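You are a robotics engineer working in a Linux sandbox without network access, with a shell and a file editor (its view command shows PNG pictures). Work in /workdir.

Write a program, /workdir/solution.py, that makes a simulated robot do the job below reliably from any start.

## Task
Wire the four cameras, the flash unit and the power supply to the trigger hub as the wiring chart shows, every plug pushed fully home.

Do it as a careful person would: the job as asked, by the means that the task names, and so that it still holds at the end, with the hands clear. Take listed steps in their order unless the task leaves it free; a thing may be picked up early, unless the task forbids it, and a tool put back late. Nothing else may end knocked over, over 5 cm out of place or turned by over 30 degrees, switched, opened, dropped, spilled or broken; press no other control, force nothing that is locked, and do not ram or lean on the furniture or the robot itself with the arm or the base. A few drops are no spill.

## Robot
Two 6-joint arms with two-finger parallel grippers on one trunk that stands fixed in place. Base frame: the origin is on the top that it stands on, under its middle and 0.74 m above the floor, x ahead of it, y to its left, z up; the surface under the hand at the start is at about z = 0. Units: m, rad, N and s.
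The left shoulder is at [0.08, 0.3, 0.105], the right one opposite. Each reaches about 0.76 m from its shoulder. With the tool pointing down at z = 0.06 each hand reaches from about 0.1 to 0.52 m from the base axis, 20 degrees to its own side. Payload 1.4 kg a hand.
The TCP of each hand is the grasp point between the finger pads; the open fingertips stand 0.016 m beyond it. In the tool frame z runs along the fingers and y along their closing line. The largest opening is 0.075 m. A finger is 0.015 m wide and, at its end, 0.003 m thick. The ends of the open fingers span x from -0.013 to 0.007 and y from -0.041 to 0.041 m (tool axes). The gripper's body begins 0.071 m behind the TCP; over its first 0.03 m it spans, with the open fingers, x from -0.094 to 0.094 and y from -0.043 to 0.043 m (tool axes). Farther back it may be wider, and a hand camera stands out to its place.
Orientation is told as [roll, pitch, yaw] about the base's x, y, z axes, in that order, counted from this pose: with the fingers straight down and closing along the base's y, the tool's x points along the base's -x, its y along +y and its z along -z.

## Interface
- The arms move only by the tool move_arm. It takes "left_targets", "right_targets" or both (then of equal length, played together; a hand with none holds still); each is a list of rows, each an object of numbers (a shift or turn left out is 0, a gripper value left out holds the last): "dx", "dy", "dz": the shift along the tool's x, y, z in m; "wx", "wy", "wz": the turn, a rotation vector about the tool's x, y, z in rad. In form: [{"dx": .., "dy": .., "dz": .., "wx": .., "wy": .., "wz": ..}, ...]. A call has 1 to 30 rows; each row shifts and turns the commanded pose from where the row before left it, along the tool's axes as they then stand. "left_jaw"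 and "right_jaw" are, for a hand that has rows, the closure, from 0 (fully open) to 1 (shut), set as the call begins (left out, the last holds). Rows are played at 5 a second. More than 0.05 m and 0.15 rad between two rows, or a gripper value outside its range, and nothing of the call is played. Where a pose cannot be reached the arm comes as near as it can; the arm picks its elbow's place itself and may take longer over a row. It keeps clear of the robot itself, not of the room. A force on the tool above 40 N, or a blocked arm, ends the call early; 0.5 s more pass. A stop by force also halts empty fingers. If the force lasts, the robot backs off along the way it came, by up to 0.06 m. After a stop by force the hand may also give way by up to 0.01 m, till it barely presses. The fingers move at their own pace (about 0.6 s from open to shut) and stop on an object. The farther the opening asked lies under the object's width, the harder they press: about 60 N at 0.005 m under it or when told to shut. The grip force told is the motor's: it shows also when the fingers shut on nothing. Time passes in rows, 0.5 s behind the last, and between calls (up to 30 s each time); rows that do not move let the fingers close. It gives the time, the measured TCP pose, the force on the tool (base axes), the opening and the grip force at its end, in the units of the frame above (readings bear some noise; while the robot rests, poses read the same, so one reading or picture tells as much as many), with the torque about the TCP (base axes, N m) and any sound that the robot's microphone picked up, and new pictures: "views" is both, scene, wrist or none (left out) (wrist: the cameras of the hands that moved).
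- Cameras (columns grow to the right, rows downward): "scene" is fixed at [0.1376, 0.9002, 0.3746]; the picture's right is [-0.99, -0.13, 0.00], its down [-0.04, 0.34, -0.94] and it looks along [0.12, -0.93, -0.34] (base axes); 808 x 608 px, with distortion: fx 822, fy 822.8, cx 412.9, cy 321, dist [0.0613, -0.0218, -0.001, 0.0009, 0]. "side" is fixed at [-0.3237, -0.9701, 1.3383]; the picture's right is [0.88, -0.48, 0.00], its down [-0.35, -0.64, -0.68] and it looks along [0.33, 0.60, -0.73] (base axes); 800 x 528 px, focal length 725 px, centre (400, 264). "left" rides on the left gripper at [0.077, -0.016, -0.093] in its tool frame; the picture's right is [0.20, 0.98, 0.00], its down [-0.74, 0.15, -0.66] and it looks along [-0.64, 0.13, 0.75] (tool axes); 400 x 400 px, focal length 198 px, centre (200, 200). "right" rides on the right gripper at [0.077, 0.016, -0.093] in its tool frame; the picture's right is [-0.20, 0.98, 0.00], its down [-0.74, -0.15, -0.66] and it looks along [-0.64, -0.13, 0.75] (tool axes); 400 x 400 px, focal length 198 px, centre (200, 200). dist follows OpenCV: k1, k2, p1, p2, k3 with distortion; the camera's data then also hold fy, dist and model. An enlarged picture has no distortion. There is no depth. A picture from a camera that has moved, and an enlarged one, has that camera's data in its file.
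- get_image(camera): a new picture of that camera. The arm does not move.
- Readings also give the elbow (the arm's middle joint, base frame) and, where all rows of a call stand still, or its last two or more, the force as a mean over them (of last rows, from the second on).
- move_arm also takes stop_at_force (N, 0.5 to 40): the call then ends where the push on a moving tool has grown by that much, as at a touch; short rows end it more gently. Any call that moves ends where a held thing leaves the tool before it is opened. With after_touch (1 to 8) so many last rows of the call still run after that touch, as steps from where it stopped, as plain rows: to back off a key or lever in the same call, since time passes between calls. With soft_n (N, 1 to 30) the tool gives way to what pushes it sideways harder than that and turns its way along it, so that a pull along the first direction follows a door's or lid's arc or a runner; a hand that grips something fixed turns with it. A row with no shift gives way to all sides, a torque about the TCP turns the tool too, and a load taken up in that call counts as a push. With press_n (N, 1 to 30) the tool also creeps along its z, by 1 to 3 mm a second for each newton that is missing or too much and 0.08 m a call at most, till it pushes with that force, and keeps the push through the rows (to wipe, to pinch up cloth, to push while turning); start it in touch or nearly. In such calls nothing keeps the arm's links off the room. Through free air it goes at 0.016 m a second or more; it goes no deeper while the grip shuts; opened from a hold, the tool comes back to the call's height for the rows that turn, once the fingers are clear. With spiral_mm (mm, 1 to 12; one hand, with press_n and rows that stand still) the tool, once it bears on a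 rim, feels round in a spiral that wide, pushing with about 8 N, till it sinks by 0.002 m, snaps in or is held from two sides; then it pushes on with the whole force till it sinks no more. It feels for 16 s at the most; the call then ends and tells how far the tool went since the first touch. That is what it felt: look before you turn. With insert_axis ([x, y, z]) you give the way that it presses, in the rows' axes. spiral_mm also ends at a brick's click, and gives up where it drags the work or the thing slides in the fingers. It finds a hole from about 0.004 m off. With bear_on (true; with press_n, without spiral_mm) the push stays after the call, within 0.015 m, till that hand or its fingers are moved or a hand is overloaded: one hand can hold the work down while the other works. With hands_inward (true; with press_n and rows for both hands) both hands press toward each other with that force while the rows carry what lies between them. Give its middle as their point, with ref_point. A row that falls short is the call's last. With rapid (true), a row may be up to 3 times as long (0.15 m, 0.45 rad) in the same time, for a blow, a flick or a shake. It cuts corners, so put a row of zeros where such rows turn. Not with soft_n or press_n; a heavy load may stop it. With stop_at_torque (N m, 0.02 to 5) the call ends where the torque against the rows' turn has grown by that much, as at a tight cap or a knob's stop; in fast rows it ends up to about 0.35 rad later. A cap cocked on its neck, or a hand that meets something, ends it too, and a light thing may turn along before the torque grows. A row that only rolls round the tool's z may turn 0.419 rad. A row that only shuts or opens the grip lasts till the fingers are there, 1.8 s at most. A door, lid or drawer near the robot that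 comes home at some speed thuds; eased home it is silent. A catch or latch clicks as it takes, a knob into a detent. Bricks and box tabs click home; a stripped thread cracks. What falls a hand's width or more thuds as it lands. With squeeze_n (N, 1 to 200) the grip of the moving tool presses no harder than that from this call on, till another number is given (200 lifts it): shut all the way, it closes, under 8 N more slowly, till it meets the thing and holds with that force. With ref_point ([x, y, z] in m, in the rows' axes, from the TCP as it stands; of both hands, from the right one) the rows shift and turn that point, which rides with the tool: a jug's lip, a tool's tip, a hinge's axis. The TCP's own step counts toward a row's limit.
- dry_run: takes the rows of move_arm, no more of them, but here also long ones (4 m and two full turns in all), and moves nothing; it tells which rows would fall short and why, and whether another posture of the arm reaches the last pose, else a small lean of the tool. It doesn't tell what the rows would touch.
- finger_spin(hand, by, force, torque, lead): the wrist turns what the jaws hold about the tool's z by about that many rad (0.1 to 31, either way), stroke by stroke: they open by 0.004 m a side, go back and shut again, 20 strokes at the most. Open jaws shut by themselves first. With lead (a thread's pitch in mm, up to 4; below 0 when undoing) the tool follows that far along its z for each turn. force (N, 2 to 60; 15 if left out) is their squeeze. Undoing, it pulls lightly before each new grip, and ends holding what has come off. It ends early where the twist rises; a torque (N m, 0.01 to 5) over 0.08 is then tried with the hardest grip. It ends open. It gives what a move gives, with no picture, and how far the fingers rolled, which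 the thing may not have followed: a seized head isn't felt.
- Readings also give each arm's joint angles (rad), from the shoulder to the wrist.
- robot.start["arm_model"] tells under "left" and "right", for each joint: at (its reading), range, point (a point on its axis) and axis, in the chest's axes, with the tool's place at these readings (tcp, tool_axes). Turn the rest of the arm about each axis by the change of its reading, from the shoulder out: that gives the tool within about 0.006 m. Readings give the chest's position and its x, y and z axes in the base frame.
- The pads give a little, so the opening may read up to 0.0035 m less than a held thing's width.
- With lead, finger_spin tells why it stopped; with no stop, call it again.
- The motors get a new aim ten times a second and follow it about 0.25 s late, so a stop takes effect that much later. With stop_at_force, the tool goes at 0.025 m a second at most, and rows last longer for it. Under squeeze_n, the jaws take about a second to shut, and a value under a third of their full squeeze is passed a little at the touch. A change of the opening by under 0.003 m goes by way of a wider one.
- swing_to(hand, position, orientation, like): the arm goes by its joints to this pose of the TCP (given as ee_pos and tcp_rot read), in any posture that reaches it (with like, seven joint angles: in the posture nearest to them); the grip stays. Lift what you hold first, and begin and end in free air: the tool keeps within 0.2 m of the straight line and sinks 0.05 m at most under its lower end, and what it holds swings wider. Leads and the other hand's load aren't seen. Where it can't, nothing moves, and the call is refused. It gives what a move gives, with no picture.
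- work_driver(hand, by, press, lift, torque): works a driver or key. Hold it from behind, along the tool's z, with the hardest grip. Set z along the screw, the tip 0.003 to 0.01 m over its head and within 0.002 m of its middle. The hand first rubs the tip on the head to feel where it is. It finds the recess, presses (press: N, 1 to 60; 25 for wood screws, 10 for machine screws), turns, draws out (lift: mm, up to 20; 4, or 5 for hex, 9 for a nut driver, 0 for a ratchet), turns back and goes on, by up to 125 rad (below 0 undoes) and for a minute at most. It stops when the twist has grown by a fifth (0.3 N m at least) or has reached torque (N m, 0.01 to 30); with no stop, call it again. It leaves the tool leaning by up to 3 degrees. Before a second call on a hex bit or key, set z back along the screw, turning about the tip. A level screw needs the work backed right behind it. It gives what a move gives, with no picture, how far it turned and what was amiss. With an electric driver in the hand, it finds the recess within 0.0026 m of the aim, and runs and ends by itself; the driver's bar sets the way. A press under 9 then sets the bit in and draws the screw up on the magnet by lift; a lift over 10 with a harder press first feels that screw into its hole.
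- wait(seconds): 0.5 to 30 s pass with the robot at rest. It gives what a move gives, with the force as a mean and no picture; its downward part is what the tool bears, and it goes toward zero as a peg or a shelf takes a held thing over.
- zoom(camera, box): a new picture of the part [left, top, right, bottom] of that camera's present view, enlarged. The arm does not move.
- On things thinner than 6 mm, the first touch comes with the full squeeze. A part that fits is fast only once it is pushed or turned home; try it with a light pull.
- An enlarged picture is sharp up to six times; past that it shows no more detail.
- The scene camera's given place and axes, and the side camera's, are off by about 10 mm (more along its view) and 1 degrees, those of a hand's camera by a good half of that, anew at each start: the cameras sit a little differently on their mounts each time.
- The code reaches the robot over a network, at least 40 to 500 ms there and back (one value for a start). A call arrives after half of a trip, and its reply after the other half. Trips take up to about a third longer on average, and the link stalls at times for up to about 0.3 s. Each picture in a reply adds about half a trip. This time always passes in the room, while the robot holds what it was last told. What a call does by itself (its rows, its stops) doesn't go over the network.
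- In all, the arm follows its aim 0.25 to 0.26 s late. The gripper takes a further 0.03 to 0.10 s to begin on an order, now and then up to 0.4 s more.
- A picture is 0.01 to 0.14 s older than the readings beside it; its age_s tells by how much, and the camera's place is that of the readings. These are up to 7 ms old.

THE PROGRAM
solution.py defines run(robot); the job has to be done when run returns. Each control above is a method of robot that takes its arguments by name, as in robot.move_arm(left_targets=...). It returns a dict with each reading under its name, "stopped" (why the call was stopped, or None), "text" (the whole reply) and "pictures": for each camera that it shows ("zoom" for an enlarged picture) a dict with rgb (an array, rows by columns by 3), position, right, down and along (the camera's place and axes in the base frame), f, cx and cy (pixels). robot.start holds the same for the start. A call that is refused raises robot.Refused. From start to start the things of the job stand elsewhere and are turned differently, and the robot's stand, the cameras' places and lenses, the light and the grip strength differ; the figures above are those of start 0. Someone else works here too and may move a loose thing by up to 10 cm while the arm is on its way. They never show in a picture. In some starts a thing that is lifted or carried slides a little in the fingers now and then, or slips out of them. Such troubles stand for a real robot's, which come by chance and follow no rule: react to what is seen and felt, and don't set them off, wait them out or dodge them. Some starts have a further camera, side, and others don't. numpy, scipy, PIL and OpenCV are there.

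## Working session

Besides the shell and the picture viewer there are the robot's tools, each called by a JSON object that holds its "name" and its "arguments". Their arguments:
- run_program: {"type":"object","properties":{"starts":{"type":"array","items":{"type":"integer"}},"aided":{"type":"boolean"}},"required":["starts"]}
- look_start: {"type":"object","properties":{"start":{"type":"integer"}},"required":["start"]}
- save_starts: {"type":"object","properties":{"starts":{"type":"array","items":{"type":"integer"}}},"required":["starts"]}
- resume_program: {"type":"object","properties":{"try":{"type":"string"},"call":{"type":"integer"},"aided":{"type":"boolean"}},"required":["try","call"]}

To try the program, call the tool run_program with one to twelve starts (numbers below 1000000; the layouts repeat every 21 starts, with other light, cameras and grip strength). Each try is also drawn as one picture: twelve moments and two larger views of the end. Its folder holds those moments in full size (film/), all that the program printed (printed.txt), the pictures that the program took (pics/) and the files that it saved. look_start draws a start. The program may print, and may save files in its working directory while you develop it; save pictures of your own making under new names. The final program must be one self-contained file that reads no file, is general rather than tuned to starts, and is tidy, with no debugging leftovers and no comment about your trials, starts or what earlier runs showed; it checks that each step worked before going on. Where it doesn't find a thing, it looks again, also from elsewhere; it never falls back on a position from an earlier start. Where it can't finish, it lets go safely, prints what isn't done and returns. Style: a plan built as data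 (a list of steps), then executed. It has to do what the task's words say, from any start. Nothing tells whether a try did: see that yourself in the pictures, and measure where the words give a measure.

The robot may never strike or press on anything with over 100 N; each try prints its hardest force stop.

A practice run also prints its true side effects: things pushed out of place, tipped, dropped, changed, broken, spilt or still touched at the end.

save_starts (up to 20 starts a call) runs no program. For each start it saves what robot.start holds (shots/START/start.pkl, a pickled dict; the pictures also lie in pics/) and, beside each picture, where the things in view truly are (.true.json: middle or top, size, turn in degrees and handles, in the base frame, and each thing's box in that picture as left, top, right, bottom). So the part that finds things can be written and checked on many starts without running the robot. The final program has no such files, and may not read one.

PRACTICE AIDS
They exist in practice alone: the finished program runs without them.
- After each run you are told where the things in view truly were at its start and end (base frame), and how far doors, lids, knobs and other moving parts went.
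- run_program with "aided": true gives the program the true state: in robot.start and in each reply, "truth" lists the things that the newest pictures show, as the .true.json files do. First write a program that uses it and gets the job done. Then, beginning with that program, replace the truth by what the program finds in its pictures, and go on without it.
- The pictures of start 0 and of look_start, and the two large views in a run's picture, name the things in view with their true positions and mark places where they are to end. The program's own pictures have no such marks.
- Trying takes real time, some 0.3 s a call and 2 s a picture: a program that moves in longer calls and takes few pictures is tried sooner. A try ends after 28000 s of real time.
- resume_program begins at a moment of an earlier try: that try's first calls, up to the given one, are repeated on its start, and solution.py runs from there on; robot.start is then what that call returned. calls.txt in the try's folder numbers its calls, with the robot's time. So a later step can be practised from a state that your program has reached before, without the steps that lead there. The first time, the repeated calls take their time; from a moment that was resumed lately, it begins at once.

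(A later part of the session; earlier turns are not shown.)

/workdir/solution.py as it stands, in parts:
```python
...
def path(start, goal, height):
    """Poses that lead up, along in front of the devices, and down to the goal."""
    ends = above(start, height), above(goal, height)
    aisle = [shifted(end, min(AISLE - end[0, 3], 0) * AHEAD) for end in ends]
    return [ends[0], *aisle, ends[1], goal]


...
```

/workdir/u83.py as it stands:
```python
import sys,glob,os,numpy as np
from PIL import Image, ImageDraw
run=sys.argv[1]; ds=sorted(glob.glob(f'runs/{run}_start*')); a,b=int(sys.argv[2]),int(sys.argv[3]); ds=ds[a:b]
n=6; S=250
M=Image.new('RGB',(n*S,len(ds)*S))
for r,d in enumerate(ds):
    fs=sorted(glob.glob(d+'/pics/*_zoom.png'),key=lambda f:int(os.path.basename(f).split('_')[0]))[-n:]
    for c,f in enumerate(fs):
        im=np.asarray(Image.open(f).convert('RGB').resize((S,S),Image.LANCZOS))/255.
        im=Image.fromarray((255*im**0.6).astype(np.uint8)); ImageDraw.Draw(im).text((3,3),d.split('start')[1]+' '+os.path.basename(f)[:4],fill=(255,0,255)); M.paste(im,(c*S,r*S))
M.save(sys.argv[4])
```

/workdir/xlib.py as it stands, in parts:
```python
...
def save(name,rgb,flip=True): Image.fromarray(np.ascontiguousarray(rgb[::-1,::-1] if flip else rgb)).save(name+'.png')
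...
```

{"name": "run_program", "arguments": {"starts": [2000,2001,2002,2003,2004,2005,2006,2007,2008,2009,2010,2011], "aided": false}}

```text
start 2000: the program ran to its end; ended at 1432 s after 778 calls; force stops 0; side effects: none; picture: runs/042_start2000/film.png
truly, at the start (base frame, m): power lead middle [0.205, 0.285, 0.004]; power plug middle [0.309, 0.32, 0.006], turned -91.0 degrees; power plug middle [0.31, 0.251, 0.006], turned -90.0 degrees; sync lead middle [0.249, -0.243, 0.003]; sync plug middle [0.361, -0.246, 0.006], turned -109.0 degrees; sync plug middle [0.338, -0.31, 0.006], turned -109.0 degrees; data lead middle [0.294, 0.229, 0.003]; data plug middle [0.403, 0.24, 0.006], turned -102.0 degrees; data plug middle [0.389, 0.174, 0.006], turned -102.0 degrees; data lead middle [0.238, 0.144, 0.03]; data plug middle [0.352, 0.147, 0.009], turned -20.0 degrees; data plug middle [0.291, 0.058, 0.012], turned -52.0 degrees; data lead middle [0.248, 0.029, 0.003]; data plug middle [0.353, -0.004, 0.006], turned -124.0 degrees; data plug middle [0.313, -0.058, 0.006], turned -126.0 degrees; data lead middle [0.303, -0.155, 0.003]
truly, at the end (base frame, m): power lead middle [0.328, 0.24, 0.029]; power plug middle [0.421, 0.34, 0.05], turned -90.0 degrees; power plug middle [0.42, 0.14, 0.049], turned -90.0 degrees; sync lead middle [0.328, -0.159, 0.03]; sync plug middle [0.423, -0.06, 0.05], turned -90.0 degrees; sync plug middle [0.423, -0.26, 0.05], turned -91.0 degrees; data lead middle [0.325, 0.185, 0.026]; data plug middle [0.421, 0.268, 0.05], turned -90.0 degrees; data plug middle [0.421, 0.1, 0.049], turned -91.0 degrees; data lead middle [0.324, 0.134, 0.025]; data plug middle [0.421, 0.205, 0.05], turned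 -90.0 degrees; data plug middle [0.421, 0.06, 0.05], turned -90.0 degrees; data lead middle [0.33, -0.084, 0.029]; data plug middle [0.421, 0.02, 0.05], turned -90.0 degrees; data plug middle [0.421, -0.188, 0.05], turned -90.0 degrees; data lead middle [0.321, -0.073, 0.026]
All six leads are plugged in.

start 2001: the program ran to its end; ended at 1500 s after 738 calls; force stops 0; side effects: none; picture: runs/042_start2001/film.png
truly, at the start (base frame, m): power lead middle [0.234, 0.338, 0.003]; power plug middle [0.328, 0.394, 0.006], turned -76.0 degrees; power plug middle [0.344, 0.33, 0.006], turned -82.0 degrees; sync lead middle [0.273, -0.335, 0.003]; sync plug middle [0.364, -0.27, 0.006], turned -73.0 degrees; sync plug middle [0.385, -0.335, 0.006], turned -73.0 degrees; data lead middle [0.225, 0.239, 0.003]; data plug middle [0.321, 0.28, 0.006], turned -86.0 degrees; data plug middle [0.336, 0.219, 0.006], turned -89.0 degrees; data lead middle [0.24, 0.067, 0.004]; data plug middle [0.328, 0.133, 0.006], turned -71.0 degrees; data plug middle [0.349, 0.069, 0.006], turned -72.0 degrees; data lead middle [0.216, 0.002, 0.004]; data plug middle [0.326, 0.001, 0.006], turned -107.0 degrees; data plug middle [0.303, -0.063, 0.006], turned -109.0 degrees; data lead middle [0.327, -0.089, 0.003]
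truly, at the end (base frame, m): power lead middle [0.329, 0.24, 0.03]; power plug middle [0.421, 0.34, 0.05], turned -90.0 degrees; power plug middle [0.421, 0.14, 0.05], turned -90.0 degrees; sync lead middle [0.329, -0.159, 0.027]; sync plug middle [0.423, -0.06, 0.05], turned -90.0 degrees; sync plug middle [0.423, -0.26, 0.049], turned -91.0 degrees; data lead middle [0.326, 0.184, 0.027]; data plug middle [0.421, 0.268, 0.05], turned -90.0 degrees; data plug middle [0.421, 0.1, 0.05], turned -90.0 degrees; data lead middle [0.328, 0.115, 0.026]; data plug middle [0.421, 0.205, 0.05], turned -90.0 degrees; data plug middle [0.421, 0.06, 0.05], turned -90.0 degrees; data lead middle [0.34, -0.03, 0.03]; data plug middle [0.42, -0.019, 0.05], turned -91.0 degrees; data plug middle [0.421, -0.125, 0.05], turned -90.0 degrees; data lead middle [0.341, -0.101, 0.027]
All six leads are plugged in.

start 2002: the program ran to its end; ended at 1455 s after 719 calls; force stops 0; side effects: none; picture: runs/042_start2002/film.png
truly, at the start (base frame, m): power lead middle [0.278, 0.301, 0.003]; power plug middle [0.387, 0.316, 0.006], turned -100.0 degrees; power plug middle [0.375, 0.249, 0.006], turned -100.0 degrees; sync lead middle [0.288, -0.321, 0.003]; sync plug middle [0.392, -0.267, 0.006], turned -90.0 degrees; sync plug middle [0.392, -0.335, 0.006], turned -90.0 degrees; data lead middle [0.272, 0.077, 0.003]; data plug middle [0.348, 0.156, 0.006], turned -62.0 degrees; data plug middle [0.38, 0.097, 0.006], turned -61.0 degrees; data lead middle [0.215, -0.025, 0.003]; data plug middle [0.312, 0.026, 0.006], turned -76.0 degrees; data plug middle [0.323, -0.039, 0.006], turned -80.0 degrees; data lead middle [0.326, -0.065, 0.003];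 data plug middle [0.41, 0.011, 0.006], turned -107.0 degrees; data plug middle [0.39, -0.055, 0.006], turned -107.0 degrees; data lead middle [0.207, -0.262, 0.003]
truly, at the end (base frame, m): power lead middle [0.329, 0.14, 0.03]; power plug middle [0.421, 0.24, 0.049], turned -90.0 degrees; power plug middle [0.421, 0.04, 0.05], turned -90.0 degrees; sync lead middle [0.33, -0.267, 0.027]; sync plug middle [0.422, -0.16, 0.05], turned -89.0 degrees; sync plug middle [0.423, -0.36, 0.05], turned -90.0 degrees; data lead middle [0.325, 0.083, 0.027]; data plug middle [0.421, 0.168, 0.05], turned -90.0 degrees; data plug middle [0.421, 0.0, 0.049], turned -90.0 degrees; data lead middle [0.324, 0.033, 0.025]; data plug middle [0.421, 0.105, 0.05], turned -90.0 degrees; data plug middle [0.421, -0.04, 0.05], turned -90.0 degrees; data lead middle [0.34, -0.204, 0.032]; data plug middle [0.421, -0.08, 0.049], turned -90.0 degrees; data plug middle [0.421, -0.288, 0.05], turned -90.0 degrees; data lead middle [0.321, -0.168, 0.024]
plug in one end of the lead of the green camera: something is in the fingers' way
All six leads are plugged in.

start 2003: the program ran to its end; ended at 1336 s after 749 calls; force stops 0; side effects: none; picture: runs/042_start2003/film.png
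truly, at the start (base frame, m): power lead middle [0.229, 0.37, 0.003]; power plug middle [0.334, 0.4, 0.006], turned -93.0 degrees; power plug middle [0.331, 0.332, 0.006], turned -93.0 degrees; sync lead middle [0.285, -0.254, 0.003]; sync plug middle [0.395, -0.233, 0.006], turned -98.0 degrees; sync plug middle [0.387, -0.301, 0.006], turned -97.0 degrees; data lead middle [0.274, 0.206, 0.003]; data plug middle [0.375, 0.248, 0.006], turned -85.0 degrees; data plug middle [0.381, 0.18, 0.006], turned -85.0 degrees; data lead middle [0.289, 0.096, 0.003]; data plug middle [0.393, 0.133, 0.006], turned -89.0 degrees; data plug middle [0.394, 0.065, 0.006], turned -89.0 degrees; data lead middle [0.232, -0.021, 0.003]; data plug middle [0.339, -0.001, 0.006], turned -98.0 degrees; data plug middle [0.33, -0.069, 0.006], turned -98.0 degrees; data lead middle [0.206, -0.213, 0.004]
truly, at the end (base frame, m): power lead middle [0.329, 0.24, 0.029]; power plug middle [0.421, 0.34, 0.049], turned -90.0 degrees; power plug middle [0.421, 0.14, 0.05], turned -90.0 degrees; sync lead middle [0.328, -0.159, 0.03]; sync plug middle [0.423, -0.06, 0.05], turned -90.0 degrees; sync plug middle [0.422, -0.26, 0.049], turned -91.0 degrees; data lead middle [0.326, 0.184, 0.025]; data plug middle [0.421, 0.268, 0.05], turned -90.0 degrees; data plug middle [0.421, 0.1, 0.05], turned -90.0 degrees; data lead middle [0.324, 0.133, 0.025]; data plug middle [0.421, 0.205, 0.05], turned -90.0 degrees; data plug middle [0.421, 0.06, 0.05], turned -90.0 degrees; data lead middle [0.33, -0.083, 0.029]; data plug middle [0.421, 0.02, 0.05], turned -90.0 degrees; data plug middle [0.421, -0.188, 0.05], turned -90.0 degrees; data lead middle [0.321, -0.073, 0.025]
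All six leads are plugged in.

start 2004: the program ran to its end; ended at 1571 s after 853 calls; force stops 0; side effects: none; picture: runs/042_start2004/film.png
truly, at the start (base frame, m): power lead middle [0.312, 0.191, 0.003]; power plug middle [0.418, 0.198, 0.006], turned -98.0 degrees; power plug middle [0.408, 0.131, 0.006], turned -98.0 degrees; sync lead middle [0.325, -0.47, 0.003]; sync plug middle [0.418, -0.406, 0.006], turned -73.0 degrees; sync plug middle [0.437, -0.471, 0.006], turned -73.0 degrees; data lead middle [0.194, 0.128, 0.004]; data plug middle [0.304, 0.141, 0.006], turned -101.0 degrees; data plug middle [0.289, 0.074, 0.006], turned -100.0 degrees; data lead middle [0.267, 0.068, 0.003]; data plug middle [0.37, 0.031, 0.006], turned -128.0 degrees; data plug middle [0.328, -0.022, 0.006], turned -128.0 degrees; data lead middle [0.285, -0.075, 0.003]; data plug middle [0.394, -0.035, 0.006], turned -103.0 degrees; data plug middle [0.378, -0.102, 0.006], turned -103.0 degrees; data lead middle [0.28, -0.276, 0.003]
truly, at the end (base frame, m): power lead middle [0.329, 0.144, 0.027]; power plug middle [0.421, 0.24, 0.049], turned -90.0 degrees; power plug middle [0.421, 0.04, 0.05], turned -91.0 degrees; sync lead middle [0.328, -0.259, 0.03]; sync plug middle [0.423, -0.16, 0.05], turned -90.0 degrees; sync plug middle [0.423, -0.36, 0.049], turned -90.0 degrees; data lead middle [0.324, 0.084, 0.03]; data plug middle [0.421, 0.168, 0.05], turned -90.0 degrees; data plug middle [0.421, 0.0, 0.05], turned -90.0 degrees; data lead middle [0.324, 0.033, 0.025]; data plug middle [0.421, 0.105, 0.05], turned -90.0 degrees; data plug middle [0.421, -0.04, 0.05], turned -90.0 degrees; data lead middle [0.333, -0.196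, 0.03]; data plug middle [0.421, -0.08, 0.05], turned -90.0 degrees; data plug middle [0.421, -0.288, 0.05], turned -90.0 degrees; data lead middle [0.321, -0.173, 0.025]
All six leads are plugged in.

start 2005: the program ran to its end; ended at 1204 s after 678 calls; force stops 0; side effects: none; picture: runs/042_start2005/film.png
truly, at the start (base frame, m): power lead middle [0.24, 0.261, 0.003]; power plug middle [0.33, 0.324, 0.006], turned -73.0 degrees; power plug middle [0.349, 0.259, 0.006], turned -73.0 degrees; sync lead middle [0.174, -0.379, 0.003]; sync plug middle [0.274, -0.328, 0.006], turned -81.0 degrees; sync plug middle [0.285, -0.395, 0.006], turned -81.0 degrees; data lead middle [0.226, 0.09, 0.003]; data plug middle [0.298, 0.173, 0.006], turned -59.0 degrees; data plug middle [0.333, 0.114, 0.006], turned -59.0 degrees; data lead middle [0.283, -0.017, 0.003]; data plug middle [0.387, 0.019, 0.006], turned -89.0 degrees; data plug middle [0.388, -0.049, 0.006], turned -89.0 degrees; data lead middle [0.208, -0.142, 0.004]; data plug middle [0.311, -0.102, 0.006], turned -88.0 degrees; data plug middle [0.314, -0.17, 0.006], turned -87.0 degrees; data lead middle [0.298, -0.19, 0.003]
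truly, at the end (base frame, m): power lead middle [0.328, 0.14, 0.03]; power plug middle [0.421, 0.24, 0.049], turned -90.0 degrees; power plug middle [0.421, 0.04, 0.05], turned -91.0 degrees; sync lead middle [0.328, -0.259, 0.031]; sync plug middle [0.423, -0.16, 0.05], turned -90.0 degrees; sync plug middle [0.423, -0.36, 0.049], turned -90.0 degrees; data lead middle [0.325, 0.084, 0.027]; data plug middle [0.421, 0.168, 0.05], turned -90.0 degrees; data plug middle [0.421, 0.0, 0.05], turned -90.0 degrees; data lead middle [0.324, 0.032, 0.025]; data plug middle [0.421, 0.105, 0.05], turned -90.0 degrees; data plug middle [0.421, -0.04, 0.05], turned -90.0 degrees; data lead middle [0.329, -0.184, 0.031]; data plug middle [0.421, -0.08, 0.05], turned -89.0 degrees; data plug middle [0.421, -0.288, 0.05], turned -90.0 degrees; data lead middle [0.322, -0.171, 0.025]
All six leads are plugged in.

start 2006: the program ran to its end; ended at 1447 s after 727 calls; force stops 0; side effects: none; picture: runs/042_start2006/film.png
truly, at the start (base frame, m): power lead middle [0.206, 0.323, 0.029]; power plug middle [0.296, 0.383, 0.006], turned 17.0 degrees; power plug middle [0.305, 0.302, 0.01], turned -13.0 degrees; sync lead middle [0.257, -0.306, 0.003]; sync plug middle [0.357, -0.256, 0.006], turned -82.0 degrees; sync plug middle [0.367, -0.324, 0.006], turned -82.0 degrees; data lead middle [0.247, 0.249, 0.003]; data plug middle [0.355, 0.27, 0.006], turned -97.0 degrees; data plug middle [0.346, 0.203, 0.006], turned -96.0 degrees; data lead middle [0.221, 0.089, 0.004]; data plug middle [0.321, 0.133, 0.006], turned -84.0 degrees; data plug middle [0.328, 0.067, 0.006], turned -84.0 degrees; data lead middle [0.279, 0.025, 0.003]; data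 plug middle [0.388, 0.023, 0.006], turned -107.0 degrees; data plug middle [0.367, -0.041, 0.006], turned -109.0 degrees; data lead middle [0.288, -0.152, 0.003]
truly, at the end (base frame, m): power lead middle [0.328, 0.241, 0.035]; power plug middle [0.421, 0.34, 0.049], turned -90.0 degrees; power plug middle [0.421, 0.14, 0.05], turned 174.0 degrees; sync lead middle [0.329, -0.159, 0.029]; sync plug middle [0.423, -0.06, 0.05], turned -90.0 degrees; sync plug middle [0.423, -0.26, 0.049], turned -91.0 degrees; data lead middle [0.326, 0.184, 0.025]; data plug middle [0.421, 0.268, 0.05], turned -90.0 degrees; data plug middle [0.421, 0.1, 0.05], turned -90.0 degrees; data lead middle [0.324, 0.132, 0.026]; data plug middle [0.421, 0.205, 0.05], turned -90.0 degrees; data plug middle [0.421, 0.06, 0.05], turned -90.0 degrees; data lead middle [0.322, -0.077, 0.023]; data plug middle [0.421, -0.02, 0.05], turned -90.0 degrees; data plug middle [0.421, -0.125, 0.049], turned -91.0 degrees; data lead middle [0.331, -0.084, 0.027]
plug in the other end of the lead of the blue camera: the plug cannot be reached in this way
All six leads are plugged in.

start 2007: the program ran to its end; ended at 1283 s after 686 calls; force stops 0; side effects: none; picture: runs/042_start2007/film.png
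truly, at the start (base frame, m): power lead middle [0.313, 0.45, 0.003]; power plug middle [0.419, 0.42, 0.006], turned -124.0 degrees; power plug middle [0.381, 0.364, 0.006], turned -124.0 degrees; sync lead middle [0.192, -0.248, 0.004]; sync plug middle [0.303, -0.233, 0.006], turned -98.0 degrees; sync plug middle [0.291, -0.295, 0.006], turned -98.0 degrees; data lead middle [0.201, 0.204, 0.004]; data plug middle [0.288, 0.272, 0.006], turned -69.0 degrees; data plug middle [0.309, 0.212, 0.006], turned -70.0 degrees; data lead middle [0.239, 0.12, 0.004]; data plug middle [0.349, 0.125, 0.006], turned -106.0 degrees; data plug middle [0.33, 0.059, 0.006], turned -106.0 degrees; data lead middle [0.263, -0.047, 0.003]; data plug middle [0.359, 0.005, 0.006], turned -80.0 degrees; data plug middle [0.371, -0.062, 0.006], turned -80.0 degrees; data lead middle [0.207, -0.166, 0.003]
truly, at the end (base frame, m): power lead middle [0.328, 0.24, 0.028]; power plug middle [0.421, 0.34, 0.049], turned -90.0 degrees; power plug middle [0.421, 0.14, 0.049], turned -90.0 degrees; sync lead middle [0.328, -0.159, 0.03]; sync plug middle [0.423, -0.06, 0.05], turned -90.0 degrees; sync plug middle [0.423, -0.26, 0.049], turned -91.0 degrees; data lead middle [0.325, 0.184, 0.027]; data plug middle [0.421, 0.268, 0.049], turned -90.0 degrees; data plug middle [0.421, 0.1, 0.05], turned -90.0 degrees; data lead middle [0.324, 0.133, 0.025]; data plug middle [0.421, 0.205, 0.05], turned -90.0 degrees; data plug middle [0.421, 0.06, 0.05], turned -90.0 degrees; data lead middle [0.33, -0.083, 0.029]; data plug middle [0.421, 0.02, 0.05], turned -90.0 degrees; data plug middle [0.421, -0.188, 0.049], turned -90.0 degrees; data lead middle [0.321, -0.073, 0.025]
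All six leads are plugged in.

start 2008: the program ran to its end; ended at 1338 s after 908 calls; force stops 0; side effects: none; picture: runs/042_start2008/film.png
truly, at the start (base frame, m): power lead middle [0.293, 0.271, 0.003]; power plug middle [0.373, 0.297, 0.006], turned -62.0 degrees; power plug middle [0.405, 0.237, 0.006], turned -62.0 degrees; sync lead middle [0.278, -0.282, 0.004]; sync plug middle [0.39, -0.272, 0.006], turned -102.0 degrees; sync plug middle [0.374, -0.338, 0.006], turned -104.0 degrees; data lead middle [0.177, 0.244, 0.003]; data plug middle [0.286, 0.237, 0.006], turned -111.0 degrees; data plug middle [0.262, 0.174, 0.006], turned -111.0 degrees; data lead middle [0.27, 0.143, 0.003]; data plug middle [0.383, 0.172, 0.006], turned -125.0 degrees; data plug middle [0.344, 0.116, 0.006], turned -125.0 degrees; data lead middle [0.271, 0.027, 0.003]; data plug middle [0.38, 0.018, 0.006], turned -113.0 degrees; data plug middle [0.354, -0.045, 0.006], turned -113.0 degrees; data lead middle [0.236, -0.208, 0.003]
truly, at the end (base frame, m): power lead middle [0.336, 0.257, 0.026]; power plug middle [0.421, 0.34, 0.05], turned -90.0 degrees; power plug middle [0.421, 0.14, 0.049], turned -90.0 degrees; sync lead middle [0.328, -0.159, 0.03]; sync plug middle [0.423, -0.06, 0.05], turned -90.0 degrees; sync plug middle [0.422, -0.26, 0.049], turned -91.0 degrees; data lead middle [0.326, 0.184, 0.026]; data plug middle [0.421, 0.268, 0.05], turned -90.0 degrees; data plug middle [0.421, 0.1, 0.05], turned -90.0 degrees; data lead middle [0.337, 0.101, 0.027]; data plug middle [0.421, 0.205, 0.05], turned -90.0 degrees; data plug middle [0.421, 0.06, 0.05], turned -90.0 degrees; data lead middle [0.321, -0.073,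 0.025]; data plug middle [0.421, -0.02, 0.05], turned -90.0 degrees; data plug middle [0.421, -0.125, 0.05], turned -90.0 degrees; data lead middle [0.33, -0.083, 0.029]
All six leads are plugged in.

start 2009: the program ran to its end; ended at 1366 s after 715 calls; force stops 0; side effects: none; picture: runs/042_start2009/film.png
truly, at the start (base frame, m): power lead middle [0.219, 0.286, 0.003]; power plug middle [0.325, 0.314, 0.006], turned -94.0 degrees; power plug middle [0.321, 0.246, 0.006], turned -94.0 degrees; sync lead middle [0.219, -0.275, 0.004]; sync plug middle [0.329, -0.252, 0.006], turned -95.0 degrees; sync plug middle [0.322, -0.32, 0.006], turned -97.0 degrees; data lead middle [0.177, 0.172, 0.003]; data plug middle [0.287, 0.178, 0.006], turned -105.0 degrees; data plug middle [0.269, 0.113, 0.006], turned -105.0 degrees; data lead middle [0.267, 0.135, 0.008]; data plug middle [0.375, 0.135, 0.006], turned -107.0 degrees; data plug middle [0.355, 0.07, 0.006], turned -107.0 degrees; data lead middle [0.264, 0.005, 0.003]; data plug middle [0.372, 0.022, 0.006], turned -100.0 degrees; data plug middle [0.361, -0.045, 0.006], turned -100.0 degrees; data lead middle [0.243, -0.21, 0.003]
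truly, at the end (base frame, m): power lead middle [0.329, 0.239, 0.028]; power plug middle [0.421, 0.34, 0.05], turned -90.0 degrees; power plug middle [0.421, 0.14, 0.05], turned -90.0 degrees; sync lead middle [0.329, -0.159, 0.029]; sync plug middle [0.423, -0.06, 0.05], turned -90.0 degrees; sync plug middle [0.423, -0.26, 0.049], turned -90.0 degrees; data lead middle [0.324, 0.131, 0.025]; data plug middle [0.421, 0.205, 0.05], turned -90.0 degrees; data plug middle [0.421, 0.06, 0.05], turned -90.0 degrees; data lead middle [0.326, 0.188, 0.027]; data plug middle [0.421, 0.268, 0.05], turned -90.0 degrees; data plug middle [0.421, 0.1, 0.05], turned -90.0 degrees; data lead middle [0.322, -0.075, 0.023]; data plug middle [0.421, -0.02, 0.05], turned -90.0 degrees; data plug middle [0.421, -0.125, 0.049], turned -90.0 degrees; data lead middle [0.331, -0.084, 0.028]
All six leads are plugged in.

start 2010: the program ran to its end; ended at 1272 s after 777 calls; force stops 0; side effects: none; picture: runs/042_start2010/film.png
truly, at the start (base frame, m): power lead middle [0.204, 0.357, 0.003]; power plug middle [0.313, 0.376, 0.006], turned -98.0 degrees; power plug middle [0.303, 0.308, 0.006], turned -98.0 degrees; sync lead middle [0.284, -0.363, 0.003]; sync plug middle [0.354, -0.276, 0.006], turned -57.0 degrees; sync plug middle [0.392, -0.333, 0.006], turned -57.0 degrees; data lead middle [0.183, 0.223, 0.003]; data plug middle [0.285, 0.26, 0.006], turned -88.0 degrees; data plug middle [0.288, 0.192, 0.006], turned -88.0 degrees; data lead middle [0.303, 0.127, 0.003]; data plug middle [0.384, 0.2, 0.006], turned -66.0 degrees; data plug middle [0.412, 0.138, 0.006], turned -66.0 degrees; data lead middle [0.264, -0.091, 0.004];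 data plug middle [0.333, -0.006, 0.006], turned -58.0 degrees; data plug middle [0.369, -0.064, 0.006], turned -57.0 degrees; data lead middle [0.213, -0.113, 0.003]
truly, at the end (base frame, m): power lead middle [0.328, 0.24, 0.029]; power plug middle [0.421, 0.34, 0.049], turned -90.0 degrees; power plug middle [0.42, 0.14, 0.05], turned -90.0 degrees; sync lead middle [0.328, -0.159, 0.03]; sync plug middle [0.423, -0.06, 0.05], turned -90.0 degrees; sync plug middle [0.423, -0.26, 0.049], turned -90.0 degrees; data lead middle [0.325, 0.184, 0.027]; data plug middle [0.421, 0.268, 0.05], turned -90.0 degrees; data plug middle [0.421, 0.1, 0.05], turned -90.0 degrees; data lead middle [0.324, 0.132, 0.025]; data plug middle [0.421, 0.205, 0.05], turned -90.0 degrees; data plug middle [0.421, 0.06, 0.05], turned -90.0 degrees; data lead middle [0.321, -0.073, 0.025]; data plug middle [0.421, -0.02, 0.05], turned -90.0 degrees; data plug middle [0.421, -0.125, 0.05], turned -90.0 degrees; data lead middle [0.33, -0.084, 0.029]
All six leads are plugged in.

start 2011: the program ran to its end; ended at 1817 s after 835 calls; force stops 0; side effects: none; picture: runs/042_start2011/film.png
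truly, at the start (base frame, m): power lead middle [0.35, 0.463, 0.003]; power plug middle [0.454, 0.429, 0.006], turned -126.0 degrees; power plug middle [0.414, 0.374, 0.006], turned -126.0 degrees; sync lead middle [0.279, -0.287, 0.003]; sync plug middle [0.389, -0.269, 0.006], turned -99.0 degrees; sync plug middle [0.379, -0.336, 0.006], turned -99.0 degrees; data lead middle [0.284, 0.26, 0.003]; data plug middle [0.393, 0.269, 0.006], turned -103.0 degrees; data plug middle [0.377, 0.203, 0.006], turned -103.0 degrees; data lead middle [0.278, 0.129, 0.003]; data plug middle [0.388, 0.135, 0.006], turned -105.0 degrees; data plug middle [0.37, 0.069, 0.006], turned -105.0 degrees; data lead middle [0.234, 0.003, 0.003]; data plug middle [0.34, 0.03, 0.006], turned -94.0 degrees; data plug middle [0.335, -0.038, 0.006], turned -94.0 degrees; data lead middle [0.294, -0.12, 0.003]
truly, at the end (base frame, m): power lead middle [0.329, 0.24, 0.029]; power plug middle [0.421, 0.34, 0.05], turned -90.0 degrees; power plug middle [0.421, 0.14, 0.05], turned -90.0 degrees; sync lead middle [0.328, -0.159, 0.03]; sync plug middle [0.423, -0.06, 0.049], turned -90.0 degrees; sync plug middle [0.423, -0.26, 0.049], turned -90.0 degrees; data lead middle [0.325, 0.184, 0.027]; data plug middle [0.421, 0.268, 0.05], turned -90.0 degrees; data plug middle [0.421, 0.1, 0.05], turned -90.0 degrees; data lead middle [0.324, 0.131, 0.025]; data plug middle [0.421, 0.205, 0.05], turned -90.0 degrees; data plug middle [0.421, 0.06, 0.05], turned -90.0 degrees; data lead middle [0.33, -0.084, 0.029]; data plug middle [0.421, 0.02, 0.05], turned -90.0 degrees; data plug middle [0.421, -0.188, 0.05], turned -91.0 degrees; data lead middle [0.321, -0.072, 0.026]
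All six leads are plugged in.
```

```bash
cd /workdir && md5sum solution.py old/final_042.py runs/042_start2000/solution.py && rm -f v/a.png v/b.png v/c.png; python u83.py 042 0 6 v/a.png; python u83.py 042 6 12 v/b.png
python - <<'E'
import glob,os,numpy as np
from PIL import Image, ImageDraw
d='/workdir/runs/042_start2006'; S=300
fs=sorted(glob.glob(d+'/pics/*_zoom.png'),key=lambda f:int(os.path.basename(f).split('_')[0]))[-15:]
M=Image.new('RGB',(5*S,3*S))
for i,f in enumerate(fs):
    im=np.asarray(Image.open(f).convert('RGB').resize((S,S),Image.LANCZOS))/255.
    im=Image.fromarray((255*im**0.7).astype(np.uint8)); ImageDraw.Draw(im).text((3,3),os.path.basename(f)[:4],fill=(255,0,255)); M.paste(im,(i%5*S,i//5*S))
M.save('/workdir/v/c.png')
E
```

```text
5c8fdd6423b83163b1a70e235237811f  solution.py
5c8fdd6423b83163b1a70e235237811f  old/final_042.py
5c8fdd6423b83163b1a70e235237811f  runs/042_start2000/solution.py
```

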